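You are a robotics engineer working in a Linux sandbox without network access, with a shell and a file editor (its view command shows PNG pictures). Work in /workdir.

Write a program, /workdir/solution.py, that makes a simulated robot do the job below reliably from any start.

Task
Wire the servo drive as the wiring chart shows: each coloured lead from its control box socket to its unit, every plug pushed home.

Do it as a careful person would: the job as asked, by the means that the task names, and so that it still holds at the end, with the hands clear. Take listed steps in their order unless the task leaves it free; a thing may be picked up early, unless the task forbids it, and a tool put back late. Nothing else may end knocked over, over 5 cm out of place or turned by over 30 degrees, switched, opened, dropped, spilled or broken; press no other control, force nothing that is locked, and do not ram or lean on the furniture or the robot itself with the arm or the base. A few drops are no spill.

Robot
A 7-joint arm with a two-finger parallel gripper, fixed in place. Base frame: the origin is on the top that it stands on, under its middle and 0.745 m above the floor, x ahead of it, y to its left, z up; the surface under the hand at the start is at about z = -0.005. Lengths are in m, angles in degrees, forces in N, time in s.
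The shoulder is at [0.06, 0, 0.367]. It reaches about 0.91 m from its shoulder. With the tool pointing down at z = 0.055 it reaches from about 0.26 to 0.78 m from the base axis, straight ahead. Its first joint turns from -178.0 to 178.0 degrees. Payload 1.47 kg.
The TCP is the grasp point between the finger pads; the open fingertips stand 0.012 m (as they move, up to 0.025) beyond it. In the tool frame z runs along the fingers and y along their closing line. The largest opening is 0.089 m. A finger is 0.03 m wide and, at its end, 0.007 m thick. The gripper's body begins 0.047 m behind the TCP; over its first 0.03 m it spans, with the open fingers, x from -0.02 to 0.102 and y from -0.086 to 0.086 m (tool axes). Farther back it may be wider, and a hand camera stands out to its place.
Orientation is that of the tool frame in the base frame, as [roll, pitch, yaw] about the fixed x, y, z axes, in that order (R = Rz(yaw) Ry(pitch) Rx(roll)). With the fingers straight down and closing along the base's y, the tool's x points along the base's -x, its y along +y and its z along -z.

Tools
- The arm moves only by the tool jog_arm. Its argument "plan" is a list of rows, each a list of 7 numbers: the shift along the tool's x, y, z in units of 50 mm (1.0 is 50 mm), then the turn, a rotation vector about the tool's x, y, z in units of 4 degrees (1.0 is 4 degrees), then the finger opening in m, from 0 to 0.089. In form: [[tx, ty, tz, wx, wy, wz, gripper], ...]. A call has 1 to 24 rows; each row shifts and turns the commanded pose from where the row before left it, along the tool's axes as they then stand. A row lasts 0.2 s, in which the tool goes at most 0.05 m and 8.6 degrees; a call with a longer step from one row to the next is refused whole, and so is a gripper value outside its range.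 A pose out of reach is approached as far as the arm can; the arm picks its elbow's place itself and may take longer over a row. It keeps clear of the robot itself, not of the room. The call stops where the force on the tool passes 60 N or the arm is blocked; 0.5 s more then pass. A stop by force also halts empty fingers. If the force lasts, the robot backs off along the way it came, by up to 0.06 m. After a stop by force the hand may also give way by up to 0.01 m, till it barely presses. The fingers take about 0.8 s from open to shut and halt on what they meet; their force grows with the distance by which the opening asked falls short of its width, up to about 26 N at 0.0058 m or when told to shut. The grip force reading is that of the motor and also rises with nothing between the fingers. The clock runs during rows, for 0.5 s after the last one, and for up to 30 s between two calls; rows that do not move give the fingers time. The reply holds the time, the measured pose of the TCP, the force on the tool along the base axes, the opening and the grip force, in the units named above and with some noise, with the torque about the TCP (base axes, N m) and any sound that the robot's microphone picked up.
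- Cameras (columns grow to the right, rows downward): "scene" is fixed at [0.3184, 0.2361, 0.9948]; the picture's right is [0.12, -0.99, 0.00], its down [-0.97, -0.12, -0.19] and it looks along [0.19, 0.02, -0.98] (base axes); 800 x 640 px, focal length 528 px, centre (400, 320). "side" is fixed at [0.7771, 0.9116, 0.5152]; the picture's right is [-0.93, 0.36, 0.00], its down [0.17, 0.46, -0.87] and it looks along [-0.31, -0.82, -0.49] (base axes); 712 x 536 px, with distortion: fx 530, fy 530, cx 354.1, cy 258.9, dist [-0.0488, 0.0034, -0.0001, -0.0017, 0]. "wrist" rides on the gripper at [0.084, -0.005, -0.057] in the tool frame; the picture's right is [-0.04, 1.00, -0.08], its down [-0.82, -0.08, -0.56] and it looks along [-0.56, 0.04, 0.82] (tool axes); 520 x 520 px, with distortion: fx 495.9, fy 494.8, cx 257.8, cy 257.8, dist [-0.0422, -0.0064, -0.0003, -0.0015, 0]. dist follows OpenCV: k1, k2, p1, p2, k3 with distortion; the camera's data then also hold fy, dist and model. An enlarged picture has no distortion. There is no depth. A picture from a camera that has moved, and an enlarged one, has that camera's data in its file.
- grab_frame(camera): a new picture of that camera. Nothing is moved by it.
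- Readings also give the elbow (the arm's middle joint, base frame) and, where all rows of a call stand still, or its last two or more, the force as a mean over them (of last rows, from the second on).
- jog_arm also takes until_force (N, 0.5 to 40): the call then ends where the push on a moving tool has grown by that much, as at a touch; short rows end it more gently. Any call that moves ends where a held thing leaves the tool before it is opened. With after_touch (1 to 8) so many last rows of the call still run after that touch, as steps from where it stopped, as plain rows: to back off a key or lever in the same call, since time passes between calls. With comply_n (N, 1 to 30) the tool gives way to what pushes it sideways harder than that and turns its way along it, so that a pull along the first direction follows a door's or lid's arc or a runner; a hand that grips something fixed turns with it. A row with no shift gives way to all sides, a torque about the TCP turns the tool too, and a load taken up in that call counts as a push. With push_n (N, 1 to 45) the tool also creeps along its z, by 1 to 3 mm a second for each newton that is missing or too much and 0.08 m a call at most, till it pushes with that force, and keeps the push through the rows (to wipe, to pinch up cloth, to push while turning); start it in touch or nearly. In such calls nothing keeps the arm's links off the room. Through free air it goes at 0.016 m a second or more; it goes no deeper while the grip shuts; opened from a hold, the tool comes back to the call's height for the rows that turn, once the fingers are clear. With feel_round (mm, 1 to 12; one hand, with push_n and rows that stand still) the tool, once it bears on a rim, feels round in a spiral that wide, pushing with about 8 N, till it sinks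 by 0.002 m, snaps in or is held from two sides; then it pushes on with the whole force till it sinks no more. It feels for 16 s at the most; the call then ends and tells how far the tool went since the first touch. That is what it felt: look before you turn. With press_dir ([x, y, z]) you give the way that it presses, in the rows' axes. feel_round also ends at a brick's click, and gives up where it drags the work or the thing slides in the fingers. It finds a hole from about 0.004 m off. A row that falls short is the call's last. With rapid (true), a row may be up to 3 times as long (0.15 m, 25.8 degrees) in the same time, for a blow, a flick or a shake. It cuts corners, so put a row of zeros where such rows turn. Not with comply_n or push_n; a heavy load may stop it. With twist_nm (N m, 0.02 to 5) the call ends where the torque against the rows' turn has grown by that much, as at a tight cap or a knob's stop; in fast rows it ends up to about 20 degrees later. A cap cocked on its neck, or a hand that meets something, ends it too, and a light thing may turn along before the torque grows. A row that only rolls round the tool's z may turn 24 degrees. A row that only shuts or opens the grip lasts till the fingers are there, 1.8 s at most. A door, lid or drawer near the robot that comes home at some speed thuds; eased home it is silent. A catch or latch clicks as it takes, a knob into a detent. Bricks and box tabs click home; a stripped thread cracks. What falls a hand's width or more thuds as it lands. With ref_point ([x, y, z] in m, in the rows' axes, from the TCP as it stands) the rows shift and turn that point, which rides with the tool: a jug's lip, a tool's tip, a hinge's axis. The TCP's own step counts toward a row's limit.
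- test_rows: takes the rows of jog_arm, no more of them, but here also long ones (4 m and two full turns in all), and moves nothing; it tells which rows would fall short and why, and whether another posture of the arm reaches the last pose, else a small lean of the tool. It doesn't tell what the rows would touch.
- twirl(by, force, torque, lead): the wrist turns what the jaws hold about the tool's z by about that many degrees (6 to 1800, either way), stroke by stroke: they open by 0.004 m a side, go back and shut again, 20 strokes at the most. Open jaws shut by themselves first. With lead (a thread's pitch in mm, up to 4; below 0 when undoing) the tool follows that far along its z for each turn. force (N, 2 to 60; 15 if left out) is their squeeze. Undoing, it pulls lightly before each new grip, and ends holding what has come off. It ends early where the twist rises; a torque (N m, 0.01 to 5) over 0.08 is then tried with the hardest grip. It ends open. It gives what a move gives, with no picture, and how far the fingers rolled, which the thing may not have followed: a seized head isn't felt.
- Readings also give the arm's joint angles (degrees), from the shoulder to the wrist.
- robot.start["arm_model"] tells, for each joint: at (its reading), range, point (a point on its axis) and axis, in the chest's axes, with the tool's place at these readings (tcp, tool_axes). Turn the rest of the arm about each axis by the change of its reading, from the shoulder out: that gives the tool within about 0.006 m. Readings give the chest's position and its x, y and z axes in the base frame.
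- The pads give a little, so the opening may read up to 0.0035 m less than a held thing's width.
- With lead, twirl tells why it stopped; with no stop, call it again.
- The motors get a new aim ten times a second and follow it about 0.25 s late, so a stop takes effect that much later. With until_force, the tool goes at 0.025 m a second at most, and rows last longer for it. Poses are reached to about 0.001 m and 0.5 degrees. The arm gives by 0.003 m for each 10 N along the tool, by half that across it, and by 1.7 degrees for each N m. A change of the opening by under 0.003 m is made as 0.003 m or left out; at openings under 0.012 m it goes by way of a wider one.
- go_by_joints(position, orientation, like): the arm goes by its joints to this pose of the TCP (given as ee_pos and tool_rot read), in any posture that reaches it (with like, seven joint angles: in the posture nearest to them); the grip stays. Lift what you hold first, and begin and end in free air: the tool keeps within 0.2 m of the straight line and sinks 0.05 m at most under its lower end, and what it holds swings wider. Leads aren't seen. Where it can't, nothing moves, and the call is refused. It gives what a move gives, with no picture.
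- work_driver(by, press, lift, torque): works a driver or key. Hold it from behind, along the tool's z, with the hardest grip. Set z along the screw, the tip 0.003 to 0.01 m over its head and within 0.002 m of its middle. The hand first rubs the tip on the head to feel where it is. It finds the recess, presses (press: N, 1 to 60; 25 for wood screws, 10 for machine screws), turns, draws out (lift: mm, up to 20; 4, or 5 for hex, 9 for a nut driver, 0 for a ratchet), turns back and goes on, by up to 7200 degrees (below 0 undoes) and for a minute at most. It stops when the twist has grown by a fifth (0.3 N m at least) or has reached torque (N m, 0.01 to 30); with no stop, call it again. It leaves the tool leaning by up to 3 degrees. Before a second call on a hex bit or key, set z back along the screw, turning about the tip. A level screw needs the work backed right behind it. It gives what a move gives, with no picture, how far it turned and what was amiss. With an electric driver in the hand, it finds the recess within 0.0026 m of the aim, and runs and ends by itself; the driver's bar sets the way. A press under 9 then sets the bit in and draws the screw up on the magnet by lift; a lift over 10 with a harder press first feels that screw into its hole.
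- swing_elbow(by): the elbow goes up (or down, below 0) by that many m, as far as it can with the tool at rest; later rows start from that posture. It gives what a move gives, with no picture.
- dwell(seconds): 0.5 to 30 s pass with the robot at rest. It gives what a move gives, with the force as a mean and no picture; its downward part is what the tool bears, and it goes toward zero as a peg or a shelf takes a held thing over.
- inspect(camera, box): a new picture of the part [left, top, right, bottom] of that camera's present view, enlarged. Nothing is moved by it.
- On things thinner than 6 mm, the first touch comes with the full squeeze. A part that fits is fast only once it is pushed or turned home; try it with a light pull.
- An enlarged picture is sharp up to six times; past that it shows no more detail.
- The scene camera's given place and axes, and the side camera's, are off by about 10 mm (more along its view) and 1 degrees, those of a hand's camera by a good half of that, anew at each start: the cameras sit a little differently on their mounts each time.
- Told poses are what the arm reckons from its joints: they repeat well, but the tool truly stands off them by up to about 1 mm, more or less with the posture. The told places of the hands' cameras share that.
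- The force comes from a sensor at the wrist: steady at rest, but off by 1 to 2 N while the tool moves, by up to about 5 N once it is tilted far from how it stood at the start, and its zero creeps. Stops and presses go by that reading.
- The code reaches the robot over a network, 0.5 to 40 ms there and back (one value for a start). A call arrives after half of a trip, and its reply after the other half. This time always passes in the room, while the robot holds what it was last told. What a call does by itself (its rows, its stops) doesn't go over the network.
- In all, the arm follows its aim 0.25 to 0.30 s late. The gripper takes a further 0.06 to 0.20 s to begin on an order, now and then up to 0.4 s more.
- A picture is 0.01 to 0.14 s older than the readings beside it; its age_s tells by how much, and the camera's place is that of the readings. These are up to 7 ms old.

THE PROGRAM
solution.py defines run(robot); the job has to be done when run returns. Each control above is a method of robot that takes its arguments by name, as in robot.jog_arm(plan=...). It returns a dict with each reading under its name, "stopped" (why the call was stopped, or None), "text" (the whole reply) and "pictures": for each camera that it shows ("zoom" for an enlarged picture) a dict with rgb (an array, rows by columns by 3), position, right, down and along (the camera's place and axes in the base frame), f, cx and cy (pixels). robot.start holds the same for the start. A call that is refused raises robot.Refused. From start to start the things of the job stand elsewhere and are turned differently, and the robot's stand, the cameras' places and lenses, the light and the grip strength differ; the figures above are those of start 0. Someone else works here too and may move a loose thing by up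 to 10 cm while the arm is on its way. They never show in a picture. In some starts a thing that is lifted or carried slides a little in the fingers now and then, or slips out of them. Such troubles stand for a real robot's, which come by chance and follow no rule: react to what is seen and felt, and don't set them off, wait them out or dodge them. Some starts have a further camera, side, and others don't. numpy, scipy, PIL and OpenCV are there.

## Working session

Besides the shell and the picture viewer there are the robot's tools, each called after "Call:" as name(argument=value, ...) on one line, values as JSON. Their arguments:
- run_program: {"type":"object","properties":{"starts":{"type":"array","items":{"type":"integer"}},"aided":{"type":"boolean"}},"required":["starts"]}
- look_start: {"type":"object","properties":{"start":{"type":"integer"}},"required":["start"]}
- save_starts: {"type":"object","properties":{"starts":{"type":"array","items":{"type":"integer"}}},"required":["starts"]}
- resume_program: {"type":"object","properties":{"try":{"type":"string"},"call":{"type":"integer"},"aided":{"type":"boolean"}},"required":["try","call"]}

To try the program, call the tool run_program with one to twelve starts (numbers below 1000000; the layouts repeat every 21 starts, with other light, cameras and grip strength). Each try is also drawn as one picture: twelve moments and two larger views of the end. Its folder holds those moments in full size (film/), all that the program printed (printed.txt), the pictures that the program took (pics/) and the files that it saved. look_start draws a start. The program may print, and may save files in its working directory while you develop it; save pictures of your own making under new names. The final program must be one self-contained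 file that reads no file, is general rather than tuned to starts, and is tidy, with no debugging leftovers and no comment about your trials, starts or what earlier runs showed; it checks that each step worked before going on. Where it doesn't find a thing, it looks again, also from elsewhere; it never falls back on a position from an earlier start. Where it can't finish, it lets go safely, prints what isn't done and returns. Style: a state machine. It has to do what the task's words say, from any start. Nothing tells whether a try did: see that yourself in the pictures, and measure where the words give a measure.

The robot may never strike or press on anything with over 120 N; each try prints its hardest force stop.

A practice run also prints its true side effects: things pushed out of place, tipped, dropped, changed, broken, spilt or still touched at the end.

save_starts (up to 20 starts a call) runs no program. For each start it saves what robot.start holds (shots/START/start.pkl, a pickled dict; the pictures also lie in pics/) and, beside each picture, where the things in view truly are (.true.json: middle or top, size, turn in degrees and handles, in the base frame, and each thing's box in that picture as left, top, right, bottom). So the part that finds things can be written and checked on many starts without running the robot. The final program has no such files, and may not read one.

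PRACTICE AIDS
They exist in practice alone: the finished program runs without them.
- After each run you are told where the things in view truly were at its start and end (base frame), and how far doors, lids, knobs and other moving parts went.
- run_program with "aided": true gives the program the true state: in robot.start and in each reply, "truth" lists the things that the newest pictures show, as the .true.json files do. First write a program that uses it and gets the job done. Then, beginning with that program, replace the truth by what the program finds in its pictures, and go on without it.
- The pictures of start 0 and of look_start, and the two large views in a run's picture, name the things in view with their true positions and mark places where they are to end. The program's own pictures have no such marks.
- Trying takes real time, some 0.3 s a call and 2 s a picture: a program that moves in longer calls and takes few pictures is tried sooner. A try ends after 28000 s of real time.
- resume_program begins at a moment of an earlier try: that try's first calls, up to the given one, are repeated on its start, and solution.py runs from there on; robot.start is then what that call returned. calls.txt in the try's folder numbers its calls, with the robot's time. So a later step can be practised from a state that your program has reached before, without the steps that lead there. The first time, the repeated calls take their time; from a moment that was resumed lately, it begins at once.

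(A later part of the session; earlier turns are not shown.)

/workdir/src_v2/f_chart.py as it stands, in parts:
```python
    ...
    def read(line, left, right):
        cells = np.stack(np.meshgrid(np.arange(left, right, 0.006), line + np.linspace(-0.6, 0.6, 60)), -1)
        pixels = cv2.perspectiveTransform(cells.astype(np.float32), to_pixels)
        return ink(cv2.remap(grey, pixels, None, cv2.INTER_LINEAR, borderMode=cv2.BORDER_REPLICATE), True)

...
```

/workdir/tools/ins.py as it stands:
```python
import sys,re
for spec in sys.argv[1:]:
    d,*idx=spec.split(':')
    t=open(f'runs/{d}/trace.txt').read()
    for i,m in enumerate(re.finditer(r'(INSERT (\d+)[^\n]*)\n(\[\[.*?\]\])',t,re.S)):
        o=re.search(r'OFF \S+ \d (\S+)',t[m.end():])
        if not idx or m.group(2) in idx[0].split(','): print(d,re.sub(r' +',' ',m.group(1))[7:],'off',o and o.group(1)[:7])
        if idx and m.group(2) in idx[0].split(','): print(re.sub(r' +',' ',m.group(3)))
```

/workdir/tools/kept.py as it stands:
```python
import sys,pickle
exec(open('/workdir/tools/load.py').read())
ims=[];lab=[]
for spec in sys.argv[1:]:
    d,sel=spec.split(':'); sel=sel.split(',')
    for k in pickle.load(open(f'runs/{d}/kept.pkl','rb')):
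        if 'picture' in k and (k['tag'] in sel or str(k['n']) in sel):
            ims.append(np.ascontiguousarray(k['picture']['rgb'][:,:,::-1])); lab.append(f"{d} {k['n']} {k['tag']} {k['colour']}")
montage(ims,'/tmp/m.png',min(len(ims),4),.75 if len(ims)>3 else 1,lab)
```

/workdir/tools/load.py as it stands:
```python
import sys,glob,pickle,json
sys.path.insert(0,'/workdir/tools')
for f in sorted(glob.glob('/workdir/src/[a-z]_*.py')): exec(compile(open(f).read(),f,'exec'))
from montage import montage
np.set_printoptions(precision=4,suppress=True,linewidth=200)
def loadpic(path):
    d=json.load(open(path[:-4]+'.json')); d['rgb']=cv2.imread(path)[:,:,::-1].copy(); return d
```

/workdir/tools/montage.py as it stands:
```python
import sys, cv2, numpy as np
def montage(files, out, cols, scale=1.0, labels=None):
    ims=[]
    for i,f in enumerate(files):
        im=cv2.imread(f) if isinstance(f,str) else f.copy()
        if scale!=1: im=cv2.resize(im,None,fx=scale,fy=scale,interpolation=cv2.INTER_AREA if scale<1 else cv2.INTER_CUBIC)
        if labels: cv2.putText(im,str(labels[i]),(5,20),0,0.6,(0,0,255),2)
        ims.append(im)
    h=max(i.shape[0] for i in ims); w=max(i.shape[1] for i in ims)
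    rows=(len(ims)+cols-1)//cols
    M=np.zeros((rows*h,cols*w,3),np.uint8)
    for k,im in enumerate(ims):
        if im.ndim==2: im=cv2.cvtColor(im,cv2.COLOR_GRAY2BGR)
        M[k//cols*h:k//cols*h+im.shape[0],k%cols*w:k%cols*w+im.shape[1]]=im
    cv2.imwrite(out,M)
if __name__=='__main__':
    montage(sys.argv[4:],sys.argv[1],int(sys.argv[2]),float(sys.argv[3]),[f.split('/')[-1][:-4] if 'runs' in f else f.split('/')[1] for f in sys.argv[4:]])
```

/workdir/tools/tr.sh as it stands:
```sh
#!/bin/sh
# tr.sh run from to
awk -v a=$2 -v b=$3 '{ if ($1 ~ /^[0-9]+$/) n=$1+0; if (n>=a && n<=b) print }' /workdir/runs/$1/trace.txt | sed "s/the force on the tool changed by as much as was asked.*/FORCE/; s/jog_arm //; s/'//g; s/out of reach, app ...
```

Call:
run_program(starts=[39,27,19], aided=true)

```text
start 39: the program ran to its end; ended at 2175 s after 1232 calls; force stops 1, the hardest at 60 N; side effects: none; picture: runs/019_start39/film.png
truly, at the start (base frame, m): red lead middle [0.263, -0.278, -0.001]; red plug middle [0.39, -0.292, 0.002], turned -123.0 degrees; red plug middle [0.306, -0.37, 0.002], turned -127.0 degrees; blue lead middle [0.224, -0.071, -0.004]; blue plug middle [0.313, 0.006, 0.002], turned -68.0 degrees; blue plug middle [0.333, -0.089, 0.002], turned -89.0 degrees; green lead middle [0.261, -0.266, -0.002]; green plug middle [0.343, -0.17, 0.002], turned -66.0 degrees; green plug middle [0.38, -0.319, 0.002], turned -90.0 degrees; yellow lead middle [0.164, -0.514, -0.004]; yellow plug middle [0.29, -0.448, 0.002], turned -83.0 degrees; yellow plug middle [0.233, -0.601, 0.002], turned -125.0 degrees; wiring chart middle [0.623, -0.464, 0.203], turned -92.0 degrees
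truly, at the end (base frame, m): red lead middle [0.314, -0.198, 0.025]; red plug middle [0.404, -0.084, 0.037], turned -90.0 degrees; red plug middle [0.402, -0.305, 0.037], turned -91.0 degrees; blue lead middle [0.302, -0.272, 0.014]; blue plug middle [0.403, -0.199, 0.036], turned -89.0 degrees; blue plug middle [0.401, -0.347, 0.037], turned -91.0 degrees; green lead middle [0.324, -0.519, 0.036]; green plug middle [0.401, -0.39, 0.037], turned 47.0 degrees; green plug middle [0.398, -0.653, 0.037], turned -92.0 degrees; yellow lead middle [0.302, -0.5, 0.015]; yellow plug middle [0.401, -0.432, 0.036], turned -90.0 degrees; yellow plug middle [0.4, -0.539, 0.037], turned -91.0 degrees; wiring chart middle [0.623, -0.464, 0.203], turned -92.0 degrees
cal [ 1.1 -3.6  1.3  9.9 -4.5  2.7] 42 [ -63.1  -21.    21.    63.1 -284.5 -169.8  170.4  285.2]
 tilt 12 socket 6 xxxxno snap 125 yellow 6
push again 129 yellow 6
no snap 151 yellow 6
push again 156 yellow 6
no snap 177 yellow 6
push again 182 yellow 6
189 push_again: the yellow plug does not go home
 tilt 0 socket 6  tilt 8 socket 3 xxxno snap 307 yellow 3
push again 311 yellow 3
 tilt 8 socket 1 xxxno snap 413 blue 1
push again 417 blue 1
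 tilt 12 socket 5 xxxxno snap 526 blue 5
push again 530 blue 5
no snap 554 blue 5
push again 559 blue 5
no snap 581 blue 5
push again 586 blue 5
593 push_again: the blue plug does not go home
 tilt 0 socket 5 661 lay_out: the lead has caught on something
689 lay_out: the lead has caught on something
717 lay_out: the lead has caught on something
 tilt 16 socket 7 xxxxno snap 834 green 7
842 check_plug: the green plug is not seen in its socket
 tilt 0 socket 7  tilt 16 socket 2 xxxxno snap 971 green 2
979 check_plug: the green plug is not seen in its socket
1004 lay_out: the lead has caught on something
 tilt 0 socket 2  tilt -10 socket 0 xxno snap 1136 red 0
push again 1140 red 0
 tilt 5 socket 4 xAll four leads are wired.

start 27: the program ran to its end; ended at 1930 s after 1122 calls; force stops 0; side effects: none; picture: runs/019_start27/film.png
truly, at the start (base frame, m): red lead middle [0.486, -0.396, -0.004]; red plug middle [0.507, -0.29, 0.0], turned -43.0 degrees; red plug middle [0.593, -0.338, 0.0], turned -36.0 degrees; blue lead middle [0.347, -0.091, -0.005]; blue plug middle [0.4, 0.01, 0.0], turned -74.0 degrees; blue plug middle [0.473, -0.096, 0.0], turned -50.0 degrees; green lead middle [0.558, -0.24, -0.001]; green plug middle [0.534, -0.207, 0.0], turned -76.0 degrees; green plug middle [0.599, -0.225, 0.0], turned -27.0 degrees; yellow lead middle [0.558, -0.448, -0.005]; yellow plug middle [0.533, -0.317, 0.0], turned -22.0 degrees; yellow plug middle [0.68, -0.401, 0.0], turned -34.0 degrees; wiring chart middle [0.657, 0.047, 0.184], turned -45.0 degrees
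truly, at the end (base frame, m): red lead middle [0.371, -0.075, 0.017]; red plug middle [0.367, 0.066, 0.035], turned -49.0 degrees; red plug middle [0.513, -0.1, 0.035], turned -49.0 degrees; blue lead middle [0.416, -0.141, 0.013]; blue plug middle [0.443, -0.02, 0.035], turned -49.0 degrees; blue plug middle [0.541, -0.132, 0.035], turned -49.0 degrees; green lead middle [0.601, -0.307, 0.023]; green plug middle [0.744, -0.361, 0.035], turned -49.0 degrees; green plug middle [0.569, -0.164, 0.035], turned -49.0 degrees; yellow lead middle [0.56, -0.307, 0.012]; yellow plug middle [0.597, -0.195, 0.035], turned -49.0 degrees; yellow plug middle [0.668, -0.275, 0.035], turned -49.0 degrees; wiring chart middle [0.657, 0.047, 0.184], turned -45.0 degrees
cal [ -2.1   7.8   6.3  -3.1   0.6 -13.3] 44 [ -63.6  -21.2   21.2   63.6 -284.8 -169.8  169.9  285. ]
 tilt 12 socket 1 xxxxxxxxxno snap 174 blue 1
182 check_plug: the blue plug is not seen in its socket
 tilt 0 socket 1  tilt 8 socket 5 xxxx tilt 8 socket 0 xxxxno snap 403 red 0
push again 407 red 0
no snap 427 red 0
push again 432 red 0
 tilt 12 socket 4 xxxx tilt 16 socket 6 xxxxxxxxxno snap 672 yellow 6
680 check_plug: the yellow plug is not seen in its socket
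 tilt 0 socket 6  tilt 16 socket 3 xxxxxxno snap 822 yellow 3
830 check_plug: the yellow plug is not seen in its socket
 tilt 0 socket 3  tilt -10 socket 7 xxno snap 974 green 7
push again 978 green 7
no snap 998 green 7
push again 1003 green 7
 tilt 5 socket 2 xno snap 1073 green 2
push again 1077 green 2
All four leads are wired.

start 19: the program ran to its end; ended at 1687 s after 948 calls; force stops 0; side effects: none; picture: runs/019_start19/film.png
truly, at the start (base frame, m): red lead middle [0.201, -0.418, -0.004]; red plug middle [0.311, -0.352, 0.001], turned -91.0 degrees; red plug middle [0.296, -0.508, 0.001], turned -110.0 degrees; blue lead middle [0.221, -0.165, -0.005]; blue plug middle [0.296, -0.095, 0.001], turned -85.0 degrees; blue plug middle [0.345, -0.17, 0.001], turned -73.0 degrees; green lead middle [0.224, -0.382, -0.005]; green plug middle [0.34, -0.324, 0.001], turned -85.0 degrees; green plug middle [0.317, -0.428, 0.001], turned -81.0 degrees; yellow lead middle [0.149, -0.611, -0.005]; yellow plug middle [0.25, -0.558, 0.001], turned -98.0 degrees; yellow plug middle [0.258, -0.671, 0.001], turned -89.0 degrees; wiring chart middle [0.587, -0.393, 0.185], turned -85.0 degrees
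truly, at the end (base frame, m): red lead middle [0.298, -0.273, 0.027]; red plug middle [0.4, -0.374, 0.037], turned 96.0 degrees; red plug middle [0.379, -0.156, 0.037], turned 95.0 degrees; blue lead middle [0.298, -0.356, 0.014]; blue plug middle [0.39, -0.27, 0.037], turned -84.0 degrees; blue plug middle [0.404, -0.417, 0.037], turned -85.0 degrees; green lead middle [0.34, -0.601, 0.025]; green plug middle [0.409, -0.461, 0.037], turned -84.0 degrees; green plug middle [0.435, -0.723, 0.037], turned -85.0 degrees; yellow lead middle [0.316, -0.569, 0.014]; yellow plug middle [0.413, -0.505, 0.037], turned -84.0 degrees; yellow plug middle [0.423, -0.609, 0.037], turned -85.0 degrees; wiring chart middle [0.587, -0.393, 0.185], turned -85.0 degrees
cal [ 1.8  4.7 -4.  -5.5 -4.9  0.6] 44 [ -65.9  -21.9   22.    65.9 -284.9 -170.   170.   285. ]
 tilt 12 socket 6 xno snap 105 yellow 6
push again 109 yellow 6
 tilt 8 socket 3 xxxno snap 206 yellow 3
push again 210 yellow 3
 tilt 8 socket 1 xxxno snap 312 blue 1
push again 316 blue 1
 tilt 12 socket 5 xxxno snap 419 blue 5
push again 423 blue 5
 tilt 16 socket 0 xxxxno snap 583 red 0
591 check_plug: the red plug is not seen in its socket
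 tilt 0 socket 0  tilt 16 socket 4 xxxno snap 727 red 4
735 check_plug: the red plug is not seen in its socket
 tilt 0 socket 4  tilt -10 socket 7 no snap 839 green 7
push again 843 green 7
 tilt 5 socket 2 xAll four leads are wired.
```

```bash
cd /workdir && for s in 39:125 39:307 27:403 19:206 19:583; do python tools/ins.py 019_start$s | (head -1; tail -19) ; python tools/ins.py 019_start$s | tail -18; done; grep -n "60\|passes" runs/019_start39/trace.txt | grep -i "stopped" | grep -v "as was asked" | cut -c1-300
```

```text
019_start39 125 yellow 6 roll -25 first [ 0.5 -11. -0.6] end [ 3.1 -5.9 -7.4 -3.3 -0.5] max 36.4  off 14.5
 [ 14. 2.8 -9.6 -5.2 -2.9 -12.6 1.3 0.14 0.03 1.5 0.5 16. ]
 [ 14. 2.6 -9.6 -5.4 -1.3 -11.8 -0.4 0.15 0.03 2.4 0.5 16. ]
 [ 6. 3.4 -8. -6.7 0.1 -2.8 -0.6 -0.03 -0.02 -0.2 -0. 16. ]
 [ 9. 3.3 -7. -7.2 -0.9 -4.7 -0. 0.05 0.01 -0.4 -0.6 16. ]
 [ 14. 3.3 -6.8 -7.2 -3. -10.2 2. 0.02 0. -0.2 -0.4 16. ]
 [ 16. 3.3 -6.8 -7.2 -3.9 -14.1 2.6 0.05 0.01 -0.3 -0.7 16. ]
 [ 16. 3.2 -6.7 -7.3 -2.7 -14.7 1.4 0.1 0.03 -0.1 -0.7 16. ]
 [ -1. 3.2 -6.4 -7.4 9.5 -5.3 -13.6 0.02 -0.01 -1. -1.1 16. ]
 [ 16. 3.2 -6.3 -7.3 -2.1 -18.5 -0.9 -0.08 -0.01 -0.9 -0.8 16. ]
 [ 20. 3.3 -6.3 -7.4 -0.8 -18.8 -2.4 0.03 0.03 -1.3 -0.9 16. ]
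 [ 24. 3.2 -6.3 -7.3 -3.8 -22.1 0.6 -0.13 -0.04 -1.2 -0.7 16. ]
 [ 28. 3.2 -6.2 -7.3 -3.8 -25.8 1.4 0.05 0.07 -1.9 -1.1 16. ]
 [ 32. 3.3 -6.3 -7.3 -3. -28.2 1.4 0.03 0.01 -2.1 -1. 16. ]
 [ 36. 3.2 -6.2 -7.2 -5.9 -33.7 3.8 -0.17 0.01 -2. -0.9 16. ]
 [ 40. 3.3 -6. -7.3 -4.1 -36.4 3.4 0.08 0.14 -3.1 -1.1 16. ]
 [ 40. 3.2 -5.8 -7.3 -3.8 -36.4 1.8 -0.06 -0.14 -3.4 -0.2 16. ]
 [ 2. 3.2 -5.8 -7.3 0.1 -0.1 -0.6 -0.18 0. -3.1 -0.7 16. ]
 [ 0. 3.1 -5.9 -7.4 -2. -1.7 1.1 -0.04 -0.04 -3.3 -0.5 16. ]]
019_start39 307 yellow 3 roll 0 first [ 0.3 -10.6 -0.4] end [ 0.8 -4.5 -5.6 -2.7 -1.3] max 37.3  off 9.1
 [ 14. 0.4 -10.7 2.3 -2.4 -12.9 2.8 0.07 -0.01 0.9 0. 16. ]
 [ 14. 0.4 -10.6 2.3 -0.9 -12.8 1.2 0.06 0.04 1.1 -0.2 16. ]
 [ 6. -0.1 -8.6 -5.1 1. -3.5 0.1 0.01 0.01 0. -0. 16. ]
 [ 9. 0.4 -6.9 -5.6 0.9 -4.6 -0.5 0.05 0. -0.1 -0.1 16. ]
 [ 14. 0.5 -6.6 -5.8 -1.5 -11.5 2.2 0.08 0.02 0. 0.1 16. ]
 [ 16. 0.5 -5.5 -5.5 -2. -12.9 3. 0.02 -0.01 0.4 -0.2 16. ]
 [ 16. 0.5 -5.5 -5.4 -0.5 -13.3 1.1 -0.05 -0.02 0.4 -0.3 16. ]
 [ -1. 0.5 -5.4 -5.4 5. -8.7 -11.4 0.09 0.01 -0.1 -0.6 16. ]
 [ 16. 0.5 -5.4 -5.4 -2.8 -16.5 -1.3 -0.25 -0.05 0.1 -0.1 16. ]
 [ 20. 0.7 -5.2 -5.4 -1.5 -18.8 -1.2 0.04 0. -1.3 -0.9 16. ]
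 [ 24. 0.8 -5.2 -5.3 -4.3 -23.4 2.4 0.02 -0. -1.4 -0.8 16. ]
 [ 28. 0.8 -5.2 -5.3 -3.1 -25. 1.2 -0.1 -0.03 -1.4 -0.8 16. ]
 [ 32. 0.8 -5. -5.4 -3.3 -30.7 2.9 0.07 0.01 -2. -1.3 16. ]
 [ 36. 0.7 -4.8 -5.3 -2.2 -32.8 1.7 -0.06 0.05 -2.1 -1.4 16. ]
 [ 40. 0.7 -4.5 -5.3 -3.2 -37.3 3.7 0.08 0.02 -2.6 -1.6 16. ]
 [ 40. 0.7 -4.5 -5.4 -2.2 -37.3 3.2 -0.2 0.02 -2.7 -1.6 16. ]
 [ 2. 0.7 -4.6 -5.6 -0.9 -1.7 -0.3 0.05 0.02 -2.8 -1.6 16. ]
 [ 0. 0.8 -4.5 -5.6 0.3 -0.5 -0.5 -0.03 -0.04 -2.7 -1.3 16. ]]
019_start27 403 red 0 roll 0 first [ 0.4 -11. 0.2] end [-0.4 6.5 -4.2 1.4 0.1] max 28.5  off 10.9
 [ 14. 0.1 -10. 3. 0.4 -13.2 -0.9 0.06 -0.02 0.9 -0.2 16. ]
 [ 6. -0.4 -8.9 -4.5 -0.8 -5.6 0.7 0.07 -0.02 -0.1 0.1 16. ]
 [ 9. 0.1 -8.8 -4.5 -1.1 -7.3 1.4 0.08 0.01 0.2 -0.1 16. ]
 [ 12. 0.1 -8.7 -4.6 -0.6 -9.9 -0.1 0.12 0.01 0.9 -0. 16. ]
 [ 14. -0.1 -8.6 -4.9 0.3 -12.3 -0.2 0.13 0.03 1.7 -0.2 16. ]
 [ 14. -0.1 -7.4 -6. -0.7 -13. -0.8 0.14 0.01 2.4 -0.2 16. ]
 [ 6. -0. -6.5 -6.9 0.4 -3.4 -1.8 0.05 -0.01 -0.1 -0.3 16. ]
 [ 14. -0.1 -5.1 -7.7 -0.8 -9.3 1.1 0.07 0. -0.3 -0.5 16. ]
 [ 16. -0.2 -4.9 -7.8 -1.2 -14.3 2.4 0.06 0.01 0.1 -0.4 16. ]
 [ 16. -0.1 -4.7 -7.8 -1.8 -15.8 2.8 -0.02 0. 0.4 -0.5 16. ]
 [ -1. -0.4 -3.4 -5. 3.3 -9.4 -10.2 0.09 0.03 0.1 -0.7 16. ]
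 [ 16. -0.3 -3.1 -4.8 -0.9 -16.5 -2.4 0.01 -0.06 0.6 -0.5 16. ]
 [ 20. -0.2 -0.9 -4.9 -0.7 -16.8 -1. 0.03 0.02 0.8 -0.7 16. ]
 [ 24. 0. 2.2 -4.7 -0.6 -17.1 -0.6 0.06 -0. 0.8 -0.8 16. ]
 [ 28. -0.2 6.5 -4.3 -1.4 -18.9 1.4 -0.05 0.02 1.5 -0.6 16. ]
 [ 32. -0.1 6.5 -4.4 -2.4 -28.5 3.8 -0.02 0.15 0.9 -0.9 16. ]
 [ 2. -0.2 6.5 -4.4 0.4 -2.6 -0.1 0.03 0.04 1. -0.4 16. ]
 [ 0. -0.4 6.5 -4.2 0.9 1.6 -0.9 -0.04 -0.03 1.4 0.1 16. ]]
019_start19 206 yellow 3 roll 0 first [ 0.3 -11.1 -0.4] end [-0.7 -4.9 -5.6 -2.6 -1.3] max 37.3  off 8.5
 [ 14. 1.1 -11.3 2.2 -1.7 -12. 1.5 0.04 -0.01 0. -0.4 16.8 ]
 [ 14. 1.2 -11.2 2.2 -1.3 -12.8 1.8 0.06 -0.01 0. -0.5 16.8 ]
 [ 6. -0.2 -8.8 -4.9 0.1 -2.8 -0.4 0.05 -0.01 0. 0.2 16.8 ]
 [ 9. -0.4 -7.8 -5.5 -0.4 -4.8 -0.6 0.08 0.01 0.4 -0. 16.8 ]
 [ 14. -0.3 -7.1 -5.5 -3.3 -10. 1.7 0.07 0.01 0.5 0.4 16.8 ]
 [ 16. -0.2 -7. -5.5 -2.8 -13. 2.1 0.07 0. 0.9 -0.1 16.8 ]
 [ 16. -0.2 -6.9 -5.5 -2.9 -14.6 2.6 0.06 -0. 1.2 0. 16.8 ]
 [ -1. -0.5 -5.8 -5.3 4.1 -8.9 -9. -0. 0.04 0.7 -0.5 16.8 ]
 [ 16. -0.5 -5.7 -5.3 -3. -16.2 -2. -0.03 -0.01 0.7 -0.3 16.4 ]
 [ 20. -0.6 -5.7 -5.2 -2.9 -18.4 -1.6 -0.01 0.02 0.6 -0.3 16.8 ]
 [ 24. -0.5 -5.6 -5.2 -2.3 -20.5 -1.4 0.03 -0.01 0. -0.2 16.4 ]
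 [ 28. -0.5 -5.5 -5.2 -4.1 -25. 1.3 -0.15 0.03 0. -0.4 16.8 ]
 [ 32. -0.2 -5.5 -5.3 -4.4 -28.6 2.4 -0.01 -0.03 -1.2 -0.5 16.8 ]
 [ 36. -0.3 -5.4 -5.3 -3.7 -31.9 1.3 0.06 -0.01 -1.5 -0.7 16.8 ]
 [ 40. -0.3 -5.3 -5.4 -5.1 -36.2 4. -0.15 0.03 -1.6 -1.1 16.8 ]
 [ 40. -0.6 -5. -5.5 -2.5 -37.3 1. 0.1 0. -2.5 -1.3 16.8 ]
 [ 2. -0.7 -4.9 -5.6 0.2 0.3 0.3 0.02 -0.01 -2.6 -1.3 16.4 ]
 [ 0. -0.7 -4.9 -5.6 -0. -0.1 0.3 0.02 -0. -2.6 -1.3 16.4 ]]
019_start19 583 red 0 roll 0 first [ 0.9 -11.1 -0.3] end [ -1.2 -6. -10.3 8.9 -1.6] max 38.0  off None
 [ 6. 0.2 -10.1 -7.1 -0.6 -4.1 -0.3 0.07 -0.02 0.2 -0.6 16.4 ]
 [ 9. -0.4 -9.5 -8.4 -1.4 -6.2 -1.1 0.1 0. 0.6 -0.6 16.4 ]
 [ 12. -0.6 -8.6 -9.5 -0.8 -8.3 -1.4 0.11 0. 1.2 -0.9 16.4 ]
 [ 14. -0.7 -6.1 -10.7 -0.4 -8.1 -3. 0.1 0.02 1.6 -0.8 16.4 ]
 [ 14. -0.6 -6. -10.6 -2. -12. 0.8 -0.09 0.01 2.1 -0.6 16.4 ]
 [ 16. -0.6 -6.1 -10.6 -2.8 -16. 1.1 0.15 0.01 1.8 -0.6 16.4 ]
 [ 16. -0.8 -6. -10.6 -0.7 -13.9 -0.8 -0.11 0.04 2.3 -0.6 16.4 ]
 [ -1. -0.8 -7.2 -10.9 0.6 -1.9 0.4 0.01 0.03 1.5 -1.2 16.4 ]
 [ 16. -0.6 -6.5 -10.9 -2. -11.4 3.6 0.1 -0.01 1.4 -1.3 16.4 ]
 [ 20. -0.6 -6.4 -10.9 -2.7 -16.9 3.5 0.17 -0. 1.5 -1.3 16.4 ]
 [ 24. -1.1 -5.9 -10.8 -3.5 -20.5 3.4 0.2 0.01 2.8 -1.9 16.4 ]
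 [ 28. -0.8 -5.8 -10.7 -2.9 -24.4 3. 0.17 0.01 3.7 -1.8 16.4 ]
 [ 32. -0.8 -5.7 -10.6 -2.6 -28.4 2.8 0.16 0.05 4.9 -1.9 16.4 ]
 [ 36. -0.7 -5.5 -10.6 -4.2 -34.6 4.5 0.27 -0.01 5.9 -1.8 16.4 ]
 [ 40. -0.8 -5.1 -10.5 -2.9 -37. 2.4 0.29 0.04 7.6 -2.3 16.4 ]
 [ 40. -0.7 -4.9 -10.5 -2.7 -38. 1. 0.31 0.03 8.3 -2.2 16.4 ]
 [ 2. -1. -5.3 -10.5 0.6 -1.6 0.1 0.04 0.05 8.3 -2. 16.4 ]
 [ 0. -1.2 -6. -10.3 0.7 -2.1 -0.2 -0. 0.04 8.9 -1.6 16.4 ]]
263:  174 jog_arm {'plan': 7} 290.4 [0.3906, -0.5254, 0.0629] [-153.7, 18.3, -175.9] F [-1.8, 0.2, 0.7] g 0.0105 q [-65, 46, 13, 114, 28, -13, 92] ['stops so far: 2, the hardest at 60 N', 'stopped in row 7: the force on the tool passed its limit at 60 N (the readings are from after the stop); the c'
889:  579 jog_arm {'plan': 13} 957.8 [0.3943, -0.2105, 0.0636] [153.6, 15.9, 172.4] F [-1.0, -0.5, 0.5] g 0.0109 q [-29, 26, -14, 135, 63, 42, 86] ['stops so far: 2, the hardest at 60 N', 'stopped in row 13: the held thing left the tool; the commanded pose is now the measured one']
```

```bash
cd /workdir && python tools/ins.py 019_start39:151,177,581; python tools/ins.py 019_start27 | cut -c1-150; tools/tr.sh 019_start39 657 662 220; R=runs/019_start39; ls $R/*.png | xargs -n1 basename | tr '\n' ' '; grep "^MOVE" $R/trace.txt | sed 's/np.float64//g; s/np.int64//g' | cut -c1-150
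```

```text
019_start39 151 yellow 6 roll -25 first [ -0.1 -14.5 0.3] end [ -0.3 -13.4 2.4 -3.5 -3. ] max 38.7  off 13.9
[[ 4. -0.1 -14.5 0.3 -1.5 -2.2 1.1 -0.1 -0.05 -0.1 -0.7 12.9 ]
 [ 8. 0.3 -14.5 -0.3 -1.3 -6. 1.3 -0.09 -0.03 -1.6 -0.9 12.5 ]
 [ 12. 0.6 -14.5 -0.6 -2.7 -9.6 2.5 -0.1 -0.05 -2.3 -1.1 12.5 ]
 [ 16. 0.9 -14.4 -0.9 -1.5 -11.8 1.2 -0.1 -0.04 -3.2 -1.9 12.1 ]
 [ 20. 1.2 -14.3 -1.2 -1.7 -14.8 1.4 -0.1 -0.02 -4.3 -2.2 12.1 ]
 [ 24. 1.4 -14.3 -1.7 -3.4 -21.2 3.3 -0.13 -0.06 -5.4 -2.5 11.7 ]
 [ 28. 1.8 -14.2 -1.5 -3.5 -24.4 2.6 -0.09 -0.07 -5.7 -3.1 11.7 ]
 [ 32. 2. -14.1 -1.5 -2.9 -27.1 2.8 -0.08 -0.05 -5.9 -3.7 11.3 ]
 [ 36. 2.7 -13.9 -1.4 -4.3 -31.4 3.2 -0.06 -0.07 -6.4 -4.5 10.9 ]
 [ 40. 2.6 -13.8 -1.5 -4.4 -36.3 4.4 -0.11 -0.03 -6.8 -4.7 10.5 ]
 [ 44. 1.9 -13.4 0. -2.2 -38.7 2.7 0.7 0.47 -7.3 -5. 7. ]
 [ 44. -0.7 -13. 2.6 -9.1 -6.4 9.3 -0.32 -0.31 -2.4 -1.8 6.2 ]
 [ 2. -0.1 -13.2 2.5 0.8 -0.8 0.8 -0.04 -0. -3.1 -3.1 5.9 ]
 [ 0. -0.3 -13.4 2.4 0.5 -1. 0.9 -0.04 -0.01 -3.5 -3. 5.5 ]]
019_start39 177 yellow 6 roll -25 first [ -0.2 -38. -0.2] end [-1. 4.9 6. -3.8 -3.3] max 27.9  off 14.5
[[ 4. -0.2 -38. -0.2 -0.1 0.2 0.2 -0.04 -0.04 0.1 -0.1 10.1 ]
 [ 8. -0.3 -33.7 -0.1 -0.1 0.2 0.1 0. -0. 0.1 -0.6 10.1 ]
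 [ 12. 0. -27.2 -0. -0.1 0.1 -0. 0.03 -0. 0.1 -0.6 10.1 ]
 [ 16. -0.1 -19.8 0.2 -0.6 -1.3 0.6 -0.01 -0.04 0.1 -0.6 10.1 ]
 [ 20. 0.3 -18.8 -0.4 -4.1 -11.9 4.3 -0.11 -0.1 -0.5 -0.9 11.3 ]
 [ 24. 0.9 -15.9 -0.2 -2.9 -14.5 3. -0.07 -0.07 -1.6 -2. 11.7 ]
 [ 28. 1. -13.2 0. -3.6 -18.5 3.6 -0.09 -0.08 -2.4 -2.8 12.1 ]
 [ 32. 1.5 -12.9 -0.7 -5.2 -25.1 4.7 -0.15 -0.12 -3.6 -3.6 12.1 ]
 [ 36. -0.7 5.1 5.6 -3.7 -27.9 4. 0.44 0.24 -3.8 -4.2 10.5 ]
 [ 2. -1.1 5.2 5.6 0.3 -2.9 1.2 -0.02 0.04 -3.8 -3.8 10.5 ]
 [ 0. -1. 4.9 6. -0. -0.1 -0. 0. -0. -3.8 -3.3 10.5 ]]
019_start39 581 blue 5 roll 25 first [ -0.6 -34.9 0.3] end [ 2.2 5.1 5.6 -4. 0.8] max 33.6  off 11.9
[[ 4. -0.6 -34.9 0.3 -0.1 0.1 0.2 0.01 -0.01 0. 0.3 10.5 ]
 [ 8. -0.4 -30.7 -0.1 -0. 0.1 0.2 0.02 -0.02 0. -0.2 10.5 ]
 [ 12. 0.3 -24.5 -0.1 0. -0. 0.2 0.02 -0.02 0. -0.2 10.5 ]
 [ 16. 0.4 -19.1 0.3 0.8 -5.7 2. -0.01 0.01 0.4 -0.2 11.3 ]
 [ 20. 0.9 -17. 0.1 0.3 -14.1 4.8 -0.08 0.03 -0.4 -0.8 11.7 ]
 [ 24. 0.6 -17. -0.2 -0.4 -21.8 4.8 -0.03 0.06 -1.5 -0.7 11.7 ]
 [ 28. 0.3 -17.1 -0.6 -0.2 -26. 4.3 -0.12 -0.03 -2.2 -0.6 11.7 ]
 [ 32. 2.9 3.8 7.2 3.4 2.5 2.4 -0.03 0.15 -0.5 0.4 12.1 ]
 [ 36. 2.4 4.2 4.7 0.4 -30.3 15. -0.7 0.11 -3.9 0.1 12.1 ]
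 [ 40. 1.5 5.2 3.7 0.3 -33.6 4.2 -0.13 -0.25 -6.4 0.5 11.7 ]
 [ 2. 2.5 5.3 5.3 1.6 0.6 2.2 -0.07 0.07 -4.4 0.1 11.3 ]
 [ 0. 2.2 5.1 5.6 1.2 0.8 1. -0.04 0.07 -4. 0.8 10.9 ]]
019_start27 174 blue 1 roll 0 first [ -0.1 -11.2 -0.1] end [ 0.5 6.2 -2.2 8.9 -0.5] max 38.5  off None
019_start27 215 blue 1 roll 0 first [-0.2 -2.9 0.6] end [ 0. 5.6 -0.3 0.1 -0.1] max 16.9 snap off 0.1
019_start27 293 blue 5 roll 0 first [ -0.2 -11.1 0.1] end [-0.4 3.3 -0.5 -0.2 -0.6] max 16.9 snap off 0.3
019_start27 403 red 0 roll 0 first [ 0.4 -11. 0.2] end [-0.4 6.5 -4.2 1.4 0.1] max 28.5  off 10.9
019_start27 427 red 0 roll 0 first [ -0.2 -11.4 0.5] end [ 0.1 6.7 0.5 -2.5 -0.9] max 19.1  off 6.3
019_start27 455 red 0 roll 0 first [ 0.1 -30.8 0.2] end [ -0.9 -22.1 0.9 -3.4 0.3] max 39.2 snap off -0.3
019_start27 536 red 4 roll 25 first [ -1. -11.2 -0.7] end [-0.8 4.8 -0.9 0.8 -0.4] max 19.6 snap off 1.3
019_start27 672 yellow 6 roll -25 first [ 0.7 -11.8 -1.2] end [-0.3 8.8 1.1 8.6 2.6] max 19.7  off None
019_start27 714 yellow 6 roll 0 first [-0.1 -6.5 0.4] end [-0.1 -0.6 -0.3 -1.1 -0.4] max 12.8 snap off -0.1
019_start27 822 yellow 3 roll 0 first [ -0.1 -10.7 0.8] end [ 2.5 6.8 -3. 5. -0. ] max 38.3  off None
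019_start27 891 yellow 3 roll 0 first [-0.4 -9.4 0.3] end [-0.4 1.9 -1.1 0.1 -0. ] max 16.0 snap off -0.3
019_start27 974 green 7 roll -25 first [ 0.9 -10. 0.4] end [-0.3 6.7 0.5 0.6 -0. ] max 19.1  off 2.5
019_start27 998 green 7 roll -25 first [ 0. -3.2 0. ] end [ 0.5 6.7 -1.1 0.2 0.1] max 23.4  off 2.7
019_start27 1019 green 7 roll -25 first [ 0.5 -27.8 -0.9] end [ 1.9 -22.4 -4.1 -2.2 -0.5] max 18.5 snap off -0.5
019_start27 1073 green 2 roll 0 first [ -0.4 -11. 0.5] end [-0.2 6. -3. -1.2 -1.3] max 18.0  off 4.7
019_start27 1092 green 2 roll 0 first [-0.1 -4.9 0.5] end [-0.1 -1.2 0.5 -0.3 -0.6] max 16.1 snap off 0.3
  657 {plan: 3} 1100.0 [0.3061, -0.2353, 0.0196] [-179.9, 0.3, -30.5] F [0.5, 0.2, 0.3] g 0.0027 q [-19, 29, -14, 147, 53, 8, -54] [stops so far: 2, the hardest at 60 N]
  658 grab_frame {camera: wrist} []
STATE lay_out
  659 {plan: 1, until_force: 5.0} 1100.8 [0.3062, -0.2355, 0.0256] [-179.9, 0.3, -30.5] F [0.5, 0.1, -0.1] g 0.0027 q [-18, 27, -16, 148, 52, 9, -53] [stops so far: 2, the hardest at 60 N]
  660 {plan: 11, until_force: 5.0} 1104.2 [0.2517, -0.2573, 0.027] [-179.7, 0.0, -29.9] F [2.1, 0.0, 0.5] g 0.0027 q [-28, 26, -13, 151, 57, 7, -68] [stops so far: 2, the hardest at 60 N, stopped in row 4: FORCE
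  661 {plan: 8, until_force: 5.0} 1105.3 [0.2502, -0.258, 0.0276] [-179.6, -0.1, -30.0] F [3.3, 0.7, 0.5] g 0.0027 q [-29, 25, -13, 151, 57, 7, -68] [stops so far: 2, the hardest at 60 N, stopped in row 1: FORCE
TROUBLE the lead has caught on something
  662 grab_frame {camera: side} []
STATE recover
film.png plan0045.png plan0055.png plan0203.png plan0240.png plan0344.png plan0449.png plan0607.png plan0650.png plan0675.png plan0702.png plan0729.png plan0753.png plan0851.png plan0890.png plan0988.png plan1017.png plan1057.png plan1083.png plan1168.png side0189.png side0593.png side0661.png side0689.png side0717.png side0842.png side0979.png side1004.png MOVES [('red', None, (77.1)), ('blue', None, (29.6)), ('green', None, (28.1)), ('yellow', 6, 0.0), ('yellow', None, (10.0))]
MOVE yellow 6
MOVES [('red', None, (77.3)), ('blue', None, (27.6)), ('green', None, (28.4)), ('yellow', 6, 7.0), ('yellow', None, (10.0))]
MOVE yellow 6
MOVES [('red', None, (77.3)), ('blue', None, (29.6)), ('green', None, (28.5)), ('yellow', 3, -100.0), ('yellow', None, -90)]
MOVE yellow 3
MOVES [('red', None, (77.8)), ('blue', 1, 12.0), ('blue', None, (29.8)), ('green', None, (22.5))]
MOVE blue 1
MOVES [('red', None, (56.2)), ('blue', 5, -88.0), ('blue', None, -78.0), ('green', None, (53.7))]
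MOVE blue 5
MOVES [('red', None, (55.8)), ('blue', 5, -81.0), ('blue', None, -78.0), ('green', None, (53.7))]
MOVE blue 5
MOVES [('red', None, (20.5)), ('green', None, (23.6))]
MOVE red None
MOVES [('red', None, (58.6))]
MOVE red None
MOVES [('red', None, (37.2))]
MOVE red None
MOVES [('red', None, (45.5)), ('green', None, (23.1))]
MOVE green None
MOVES [('red', None, (35.4)), ('green', 7, -42.6), ('green', None, (-22.0))]
MOVE green 7
MOVES [('red', None, (36.6)), ('green', 7, -40.6), ('green', None, (-28.9))]
MOVE green 7
MOVES [('red', None, (36.6)), ('green', 2, -100.0), ('green', None, -90)]
MOVE green 2
MOVES [('red', None, (35.4)), ('green', None, -90)]
MOVE green None
MOVES [('red', None, (35.4)), ('green', 2, -93.0), ('green', None, -82)]
MOVE green 2
MOVES [('red', None, (35.4))]
MOVE red None
MOVES [('red', 0, -50.0), ('red', None, (-3.6))]
MOVE red 0
MOVES [('red', 4, -98.6), ('red', None, -90)]
MOVE red 4
```

```bash
cd /workdir && R=runs/019_start39; python tools/montage.py /tmp/m2.png 3 0.9 $R/plan0650.png $R/plan0675.png $R/plan0702.png $R/plan0729.png $R/plan0988.png $R/plan1017.png; python tools/kept.py 019_start39:129,156,182,530 019_start27:407,432,978,1077; python - <<'E'
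import cv2,numpy as np
R='/workdir/runs/019_start39/'
a=[cv2.imread(R+f'side{n:04d}.png') for n in (661,717,1004)]
cv2.imwrite('/tmp/m3.png',np.hstack([cv2.resize(i,None,fx=.85,fy=.85) for i in a]))
E
```

```text
(no output)
```

View /tmp/m2.png

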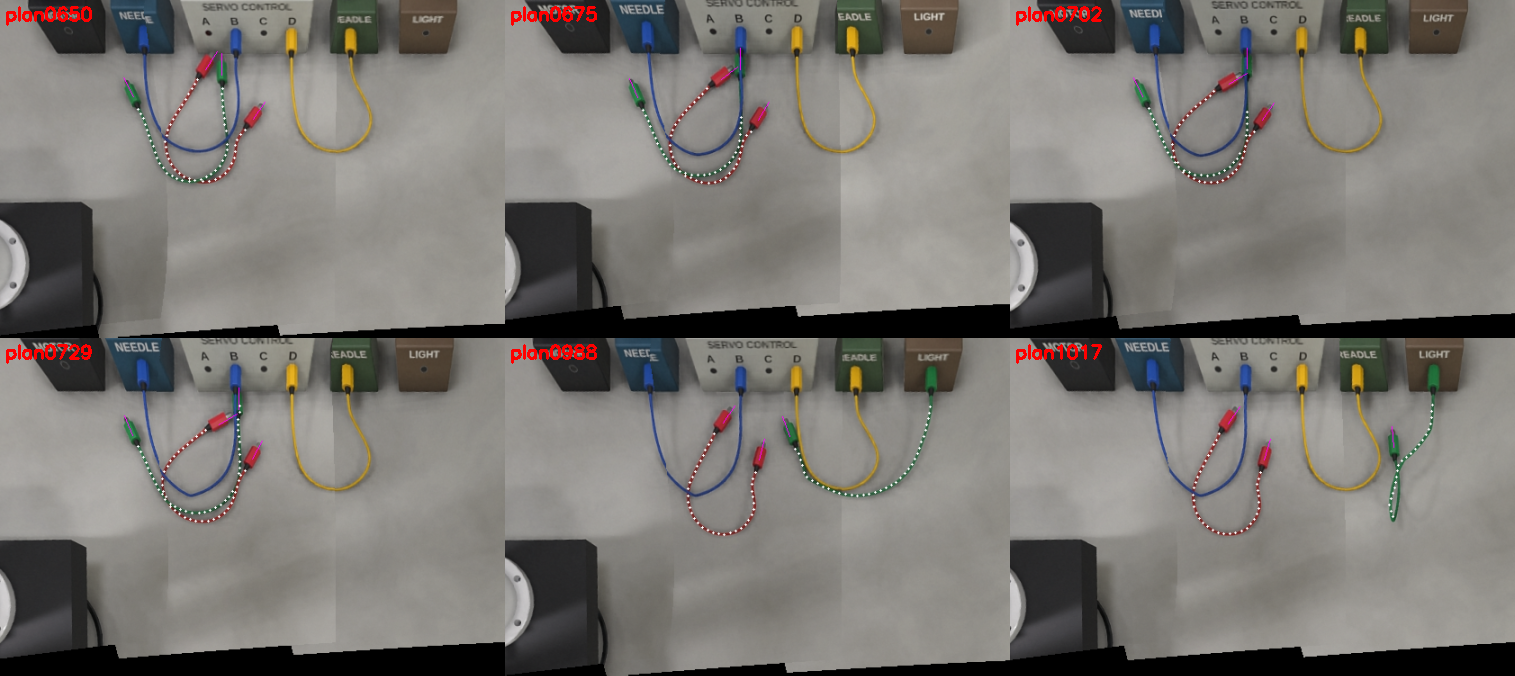

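View /tmp/m.png

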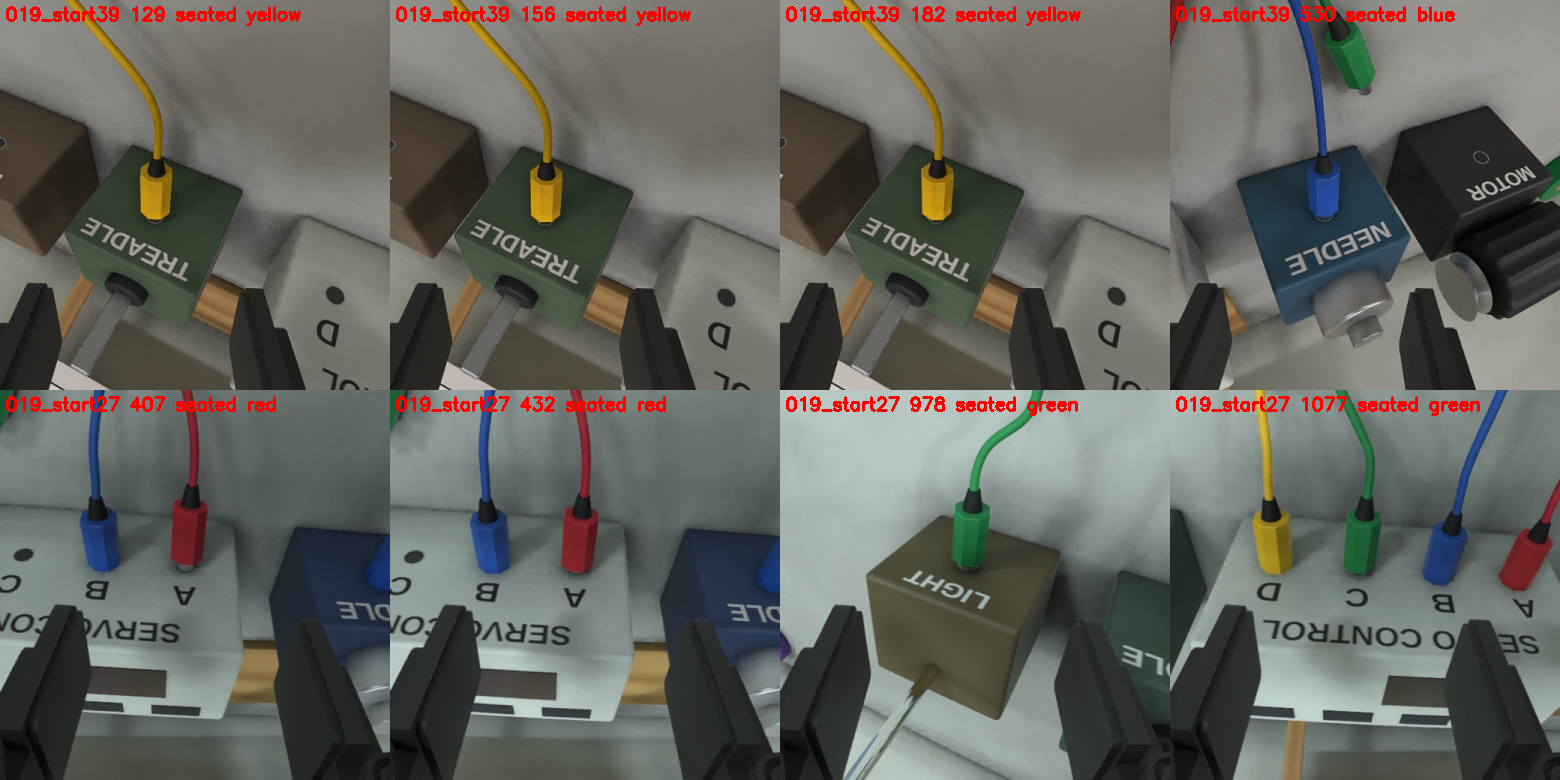

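View /tmp/m3.png

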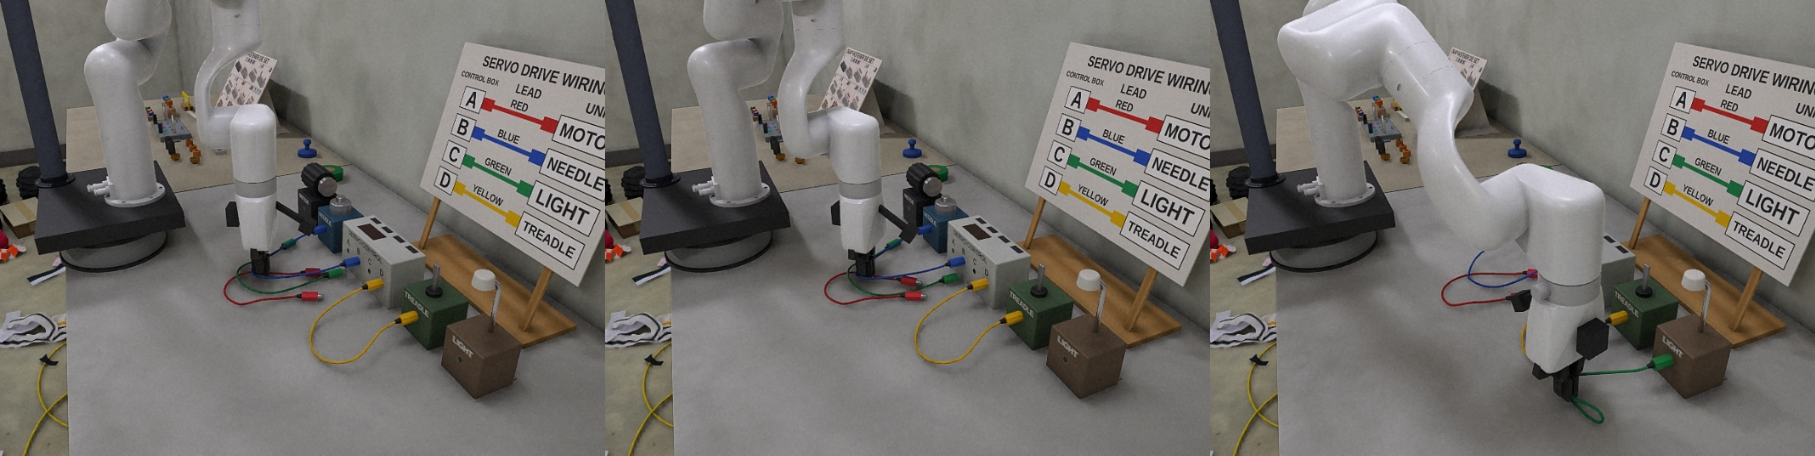

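```bash
cd /workdir && python - <<'E'
import re,glob,numpy as np
for f in sorted(glob.glob('runs/01[4-9]*/trace.txt')):
    t=open(f).read()
    M=[(float(m.group(1).split()[1]),float(m.group(2)),'snap' in m.group(3)) for m in re.finditer(r'INSERT.*end \[([^\]]*)\] max (\S+)(.*)',t)]
    M=[m for m in M if m[2] and m[0]>-10]
    if M: print(f[5:-10],'force',np.round([m[1] for m in M]).astype(int),'slide',np.round([m[0] for m in M]).astype(int))
E
python tools/ins.py 019_start19 | cut -c1-150
```

```text
014_start10 force [12 40 14] slide [-1  0 -1]
014_start2 force [26 21 18 20 19 20] slide [ 0 -1  0  1 -1  0]
014_start4 force [20 26 28 20 17 18] slide [-1 -2  0  0 -2 -2]
014_start6 force [16 10 18 11 20 17] slide [-1 -3 -1 -3 -1 -1]
016_start1 force [19 20 19 19 18 19 24 21] slide [ 0  0  0  0 -1  0  0  0]
016_start10 force [11 13 15 17 11 17 10 26] slide [ 0 -1 -1  0  0 -1 -1 -1]
016_start11 force [15 16 15 23 20 23 15 12] slide [ 1 -1  1  1  1  0  0  0]
016_start3 force [10 10  9  9 12 11 10 11] slide [1 0 0 1 1 0 0 0]
016_start5 force [17 24 18 19 21 23 22] slide [-1  0 -1  0  1  0  0]
016_start7 force [22 18 17 16 17 20 19 19] slide [ 0 -2 -1  0  0  1  0 -1]
016_start8 force [10 16 14 15 10 12 10 10] slide [0 1 0 0 1 0 0 0]
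016_start9 force [19 34 20 17 27 17] slide [ 0 -1  1  0  0 -1]
017_start12 force [26 21 23 25 24 22 22 22] slide [ 0  0  0 -1 -1  0  0  0]
017_start14 force [15 19 16 22 15 18 18 19] slide [2 3 2 3 2 2 3 2]
017_start16 force [19 22 21 22 18 22 19 23] slide [0 2 2 2 0 3 0 1]
017_start17 force [19 15 18 17 12 19 18 19] slide [-1 -1 -1  0 -1 -1 -2 -1]
017_start19 force [18 23 29 22 24 16 24 22] slide [0 1 0 0 1 0 0 0]
017_start30 force [13 13 14 14 16 19 12 14] slide [0 0 0 0 1 0 0 0]
017_start7 force [22 34 25 27 22 24 26 22] slide [ 0  0  0  0  0 -1  0  0]
017_start9 force [25 27 30 24 23 27 25 36] slide [0 0 0 0 0 0 0 0]
018_start20 force [33 28 28 40 28 34 26 26] slide [0 0 0 0 0 0 0 0]
018_start21 force [22 22 17 21 18 23 19 23] slide [ 0  0 -1 -2 -2 -1 -2 -2]
018_start23 force [28 32 28 24 25 32 26 27] slide [ 0  0  0 -1  0  0  0  0]
018_start25 force [25 25 26 22 25 27 24 28] slide [ 0  0  0  1  0 -1  0  0]
018_start27 force [14 17 17 16 16 12 16 16] slide [1 2 2 2 0 0 1 1]
018_start28 force [23 28 22 28 18 31 25 25] slide [ 0  0 -1  0  0 -2  0  0]
018_start34 force [27 28 33 31 24 28 30 23] slide [ 0  0 -1  0  0  0  0 -1]
018_start36 force [21 15 16 23 20 23 26 22] slide [ 0  0 -1  0  0  0  0  0]
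018_start39 force [19 19 19 24 29 26 22 23] slide [ 0  1  0 -1  1  0  0  0]
019_start19 force [25 27 16 25 19 23 36 32] slide [-4 -2 -1 -5  1  1  2  0]
019_start27 force [17 17 20 13 16 16] slide [ 6  3  5 -1  2 -1]
019_start39 force [17 33 27 27 19 21 20 38] slide [ 0 -4 -4  1 -4  0  0  1]
019_start19 105 yellow 6 roll -25 first [ 0.5 -11.9 -0. ] end [ 2.8 -6.9 -7.2 -0.8 -0.8] max 36.6  off 12.3
019_start19 126 yellow 6 roll -25 first [ 0.1 -12.2 -0.1] end [-0.4 -4.3 -0.1 -4. -1.9] max 24.7 snap off 0.9
019_start19 206 yellow 3 roll 0 first [ 0.3 -11.1 -0.4] end [-0.7 -4.9 -5.6 -2.6 -1.3] max 37.3  off 8.5
019_start19 229 yellow 3 roll 0 first [-0.3 -8.3 1. ] end [-0.3 -2.4 1.1 -3.7 -0.5] max 26.6 snap off 0.5
019_start19 312 blue 1 roll 0 first [ 0.7 -11. 0.2] end [-0.3 -1.2 -5. -4.6 -1.7] max 37.0  off 2.9
019_start19 333 blue 1 roll 0 first [-0.6 -3. 1. ] end [-0.7 -0.7 1. -1.9 -0.8] max 15.7 snap off -0.1
019_start19 419 blue 5 roll 25 first [ 0.5 -11.5 0.1] end [-3.7 -6.5 -7.1 -2.2 0.6] max 38.7  off 12.1
019_start19 439 blue 5 roll 25 first [ 0.2 -12.2 0.1] end [ 0.7 -4.6 1. -3.1 0. ] max 24.7 snap off 1.3
019_start19 583 red 0 roll 0 first [ 0.9 -11.1 -0.3] end [ -1.2 -6. -10.3 8.9 -1.6] max 38.0  off None
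019_start19 646 red 0 roll 0 first [-0.4 -9.5 0. ] end [-0.8 0.6 -0.2 0. -0.2] max 19.2 snap off -0.3
019_start19 727 red 4 roll 25 first [ 0.5 -11.3 -0.1] end [-4.5 -5.1 -9. 8.5 -5.2] max 39.4  off None
019_start19 771 red 4 roll 25 first [-0.7 -8.4 -0.2] end [-0.6 1.2 0.2 -0.1 -0.6] max 22.8 snap off -0.3
019_start19 839 green 7 roll -25 first [ 0. -10.8 0.6] end [-0.9 -5.6 1.3 2.6 0.2] max 35.7  off 3.3
019_start19 862 green 7 roll -25 first [-0.2 -3.7 -0.2] end [-0.4 2.4 -0.7 2.9 0.1] max 35.8 snap off -1.3
019_start19 918 green 2 roll 0 first [ -0.4 -11.3 -0.1] end [-0.7 0.5 -3.1 -4.1 -0.1] max 31.7 snap off 0.1
```

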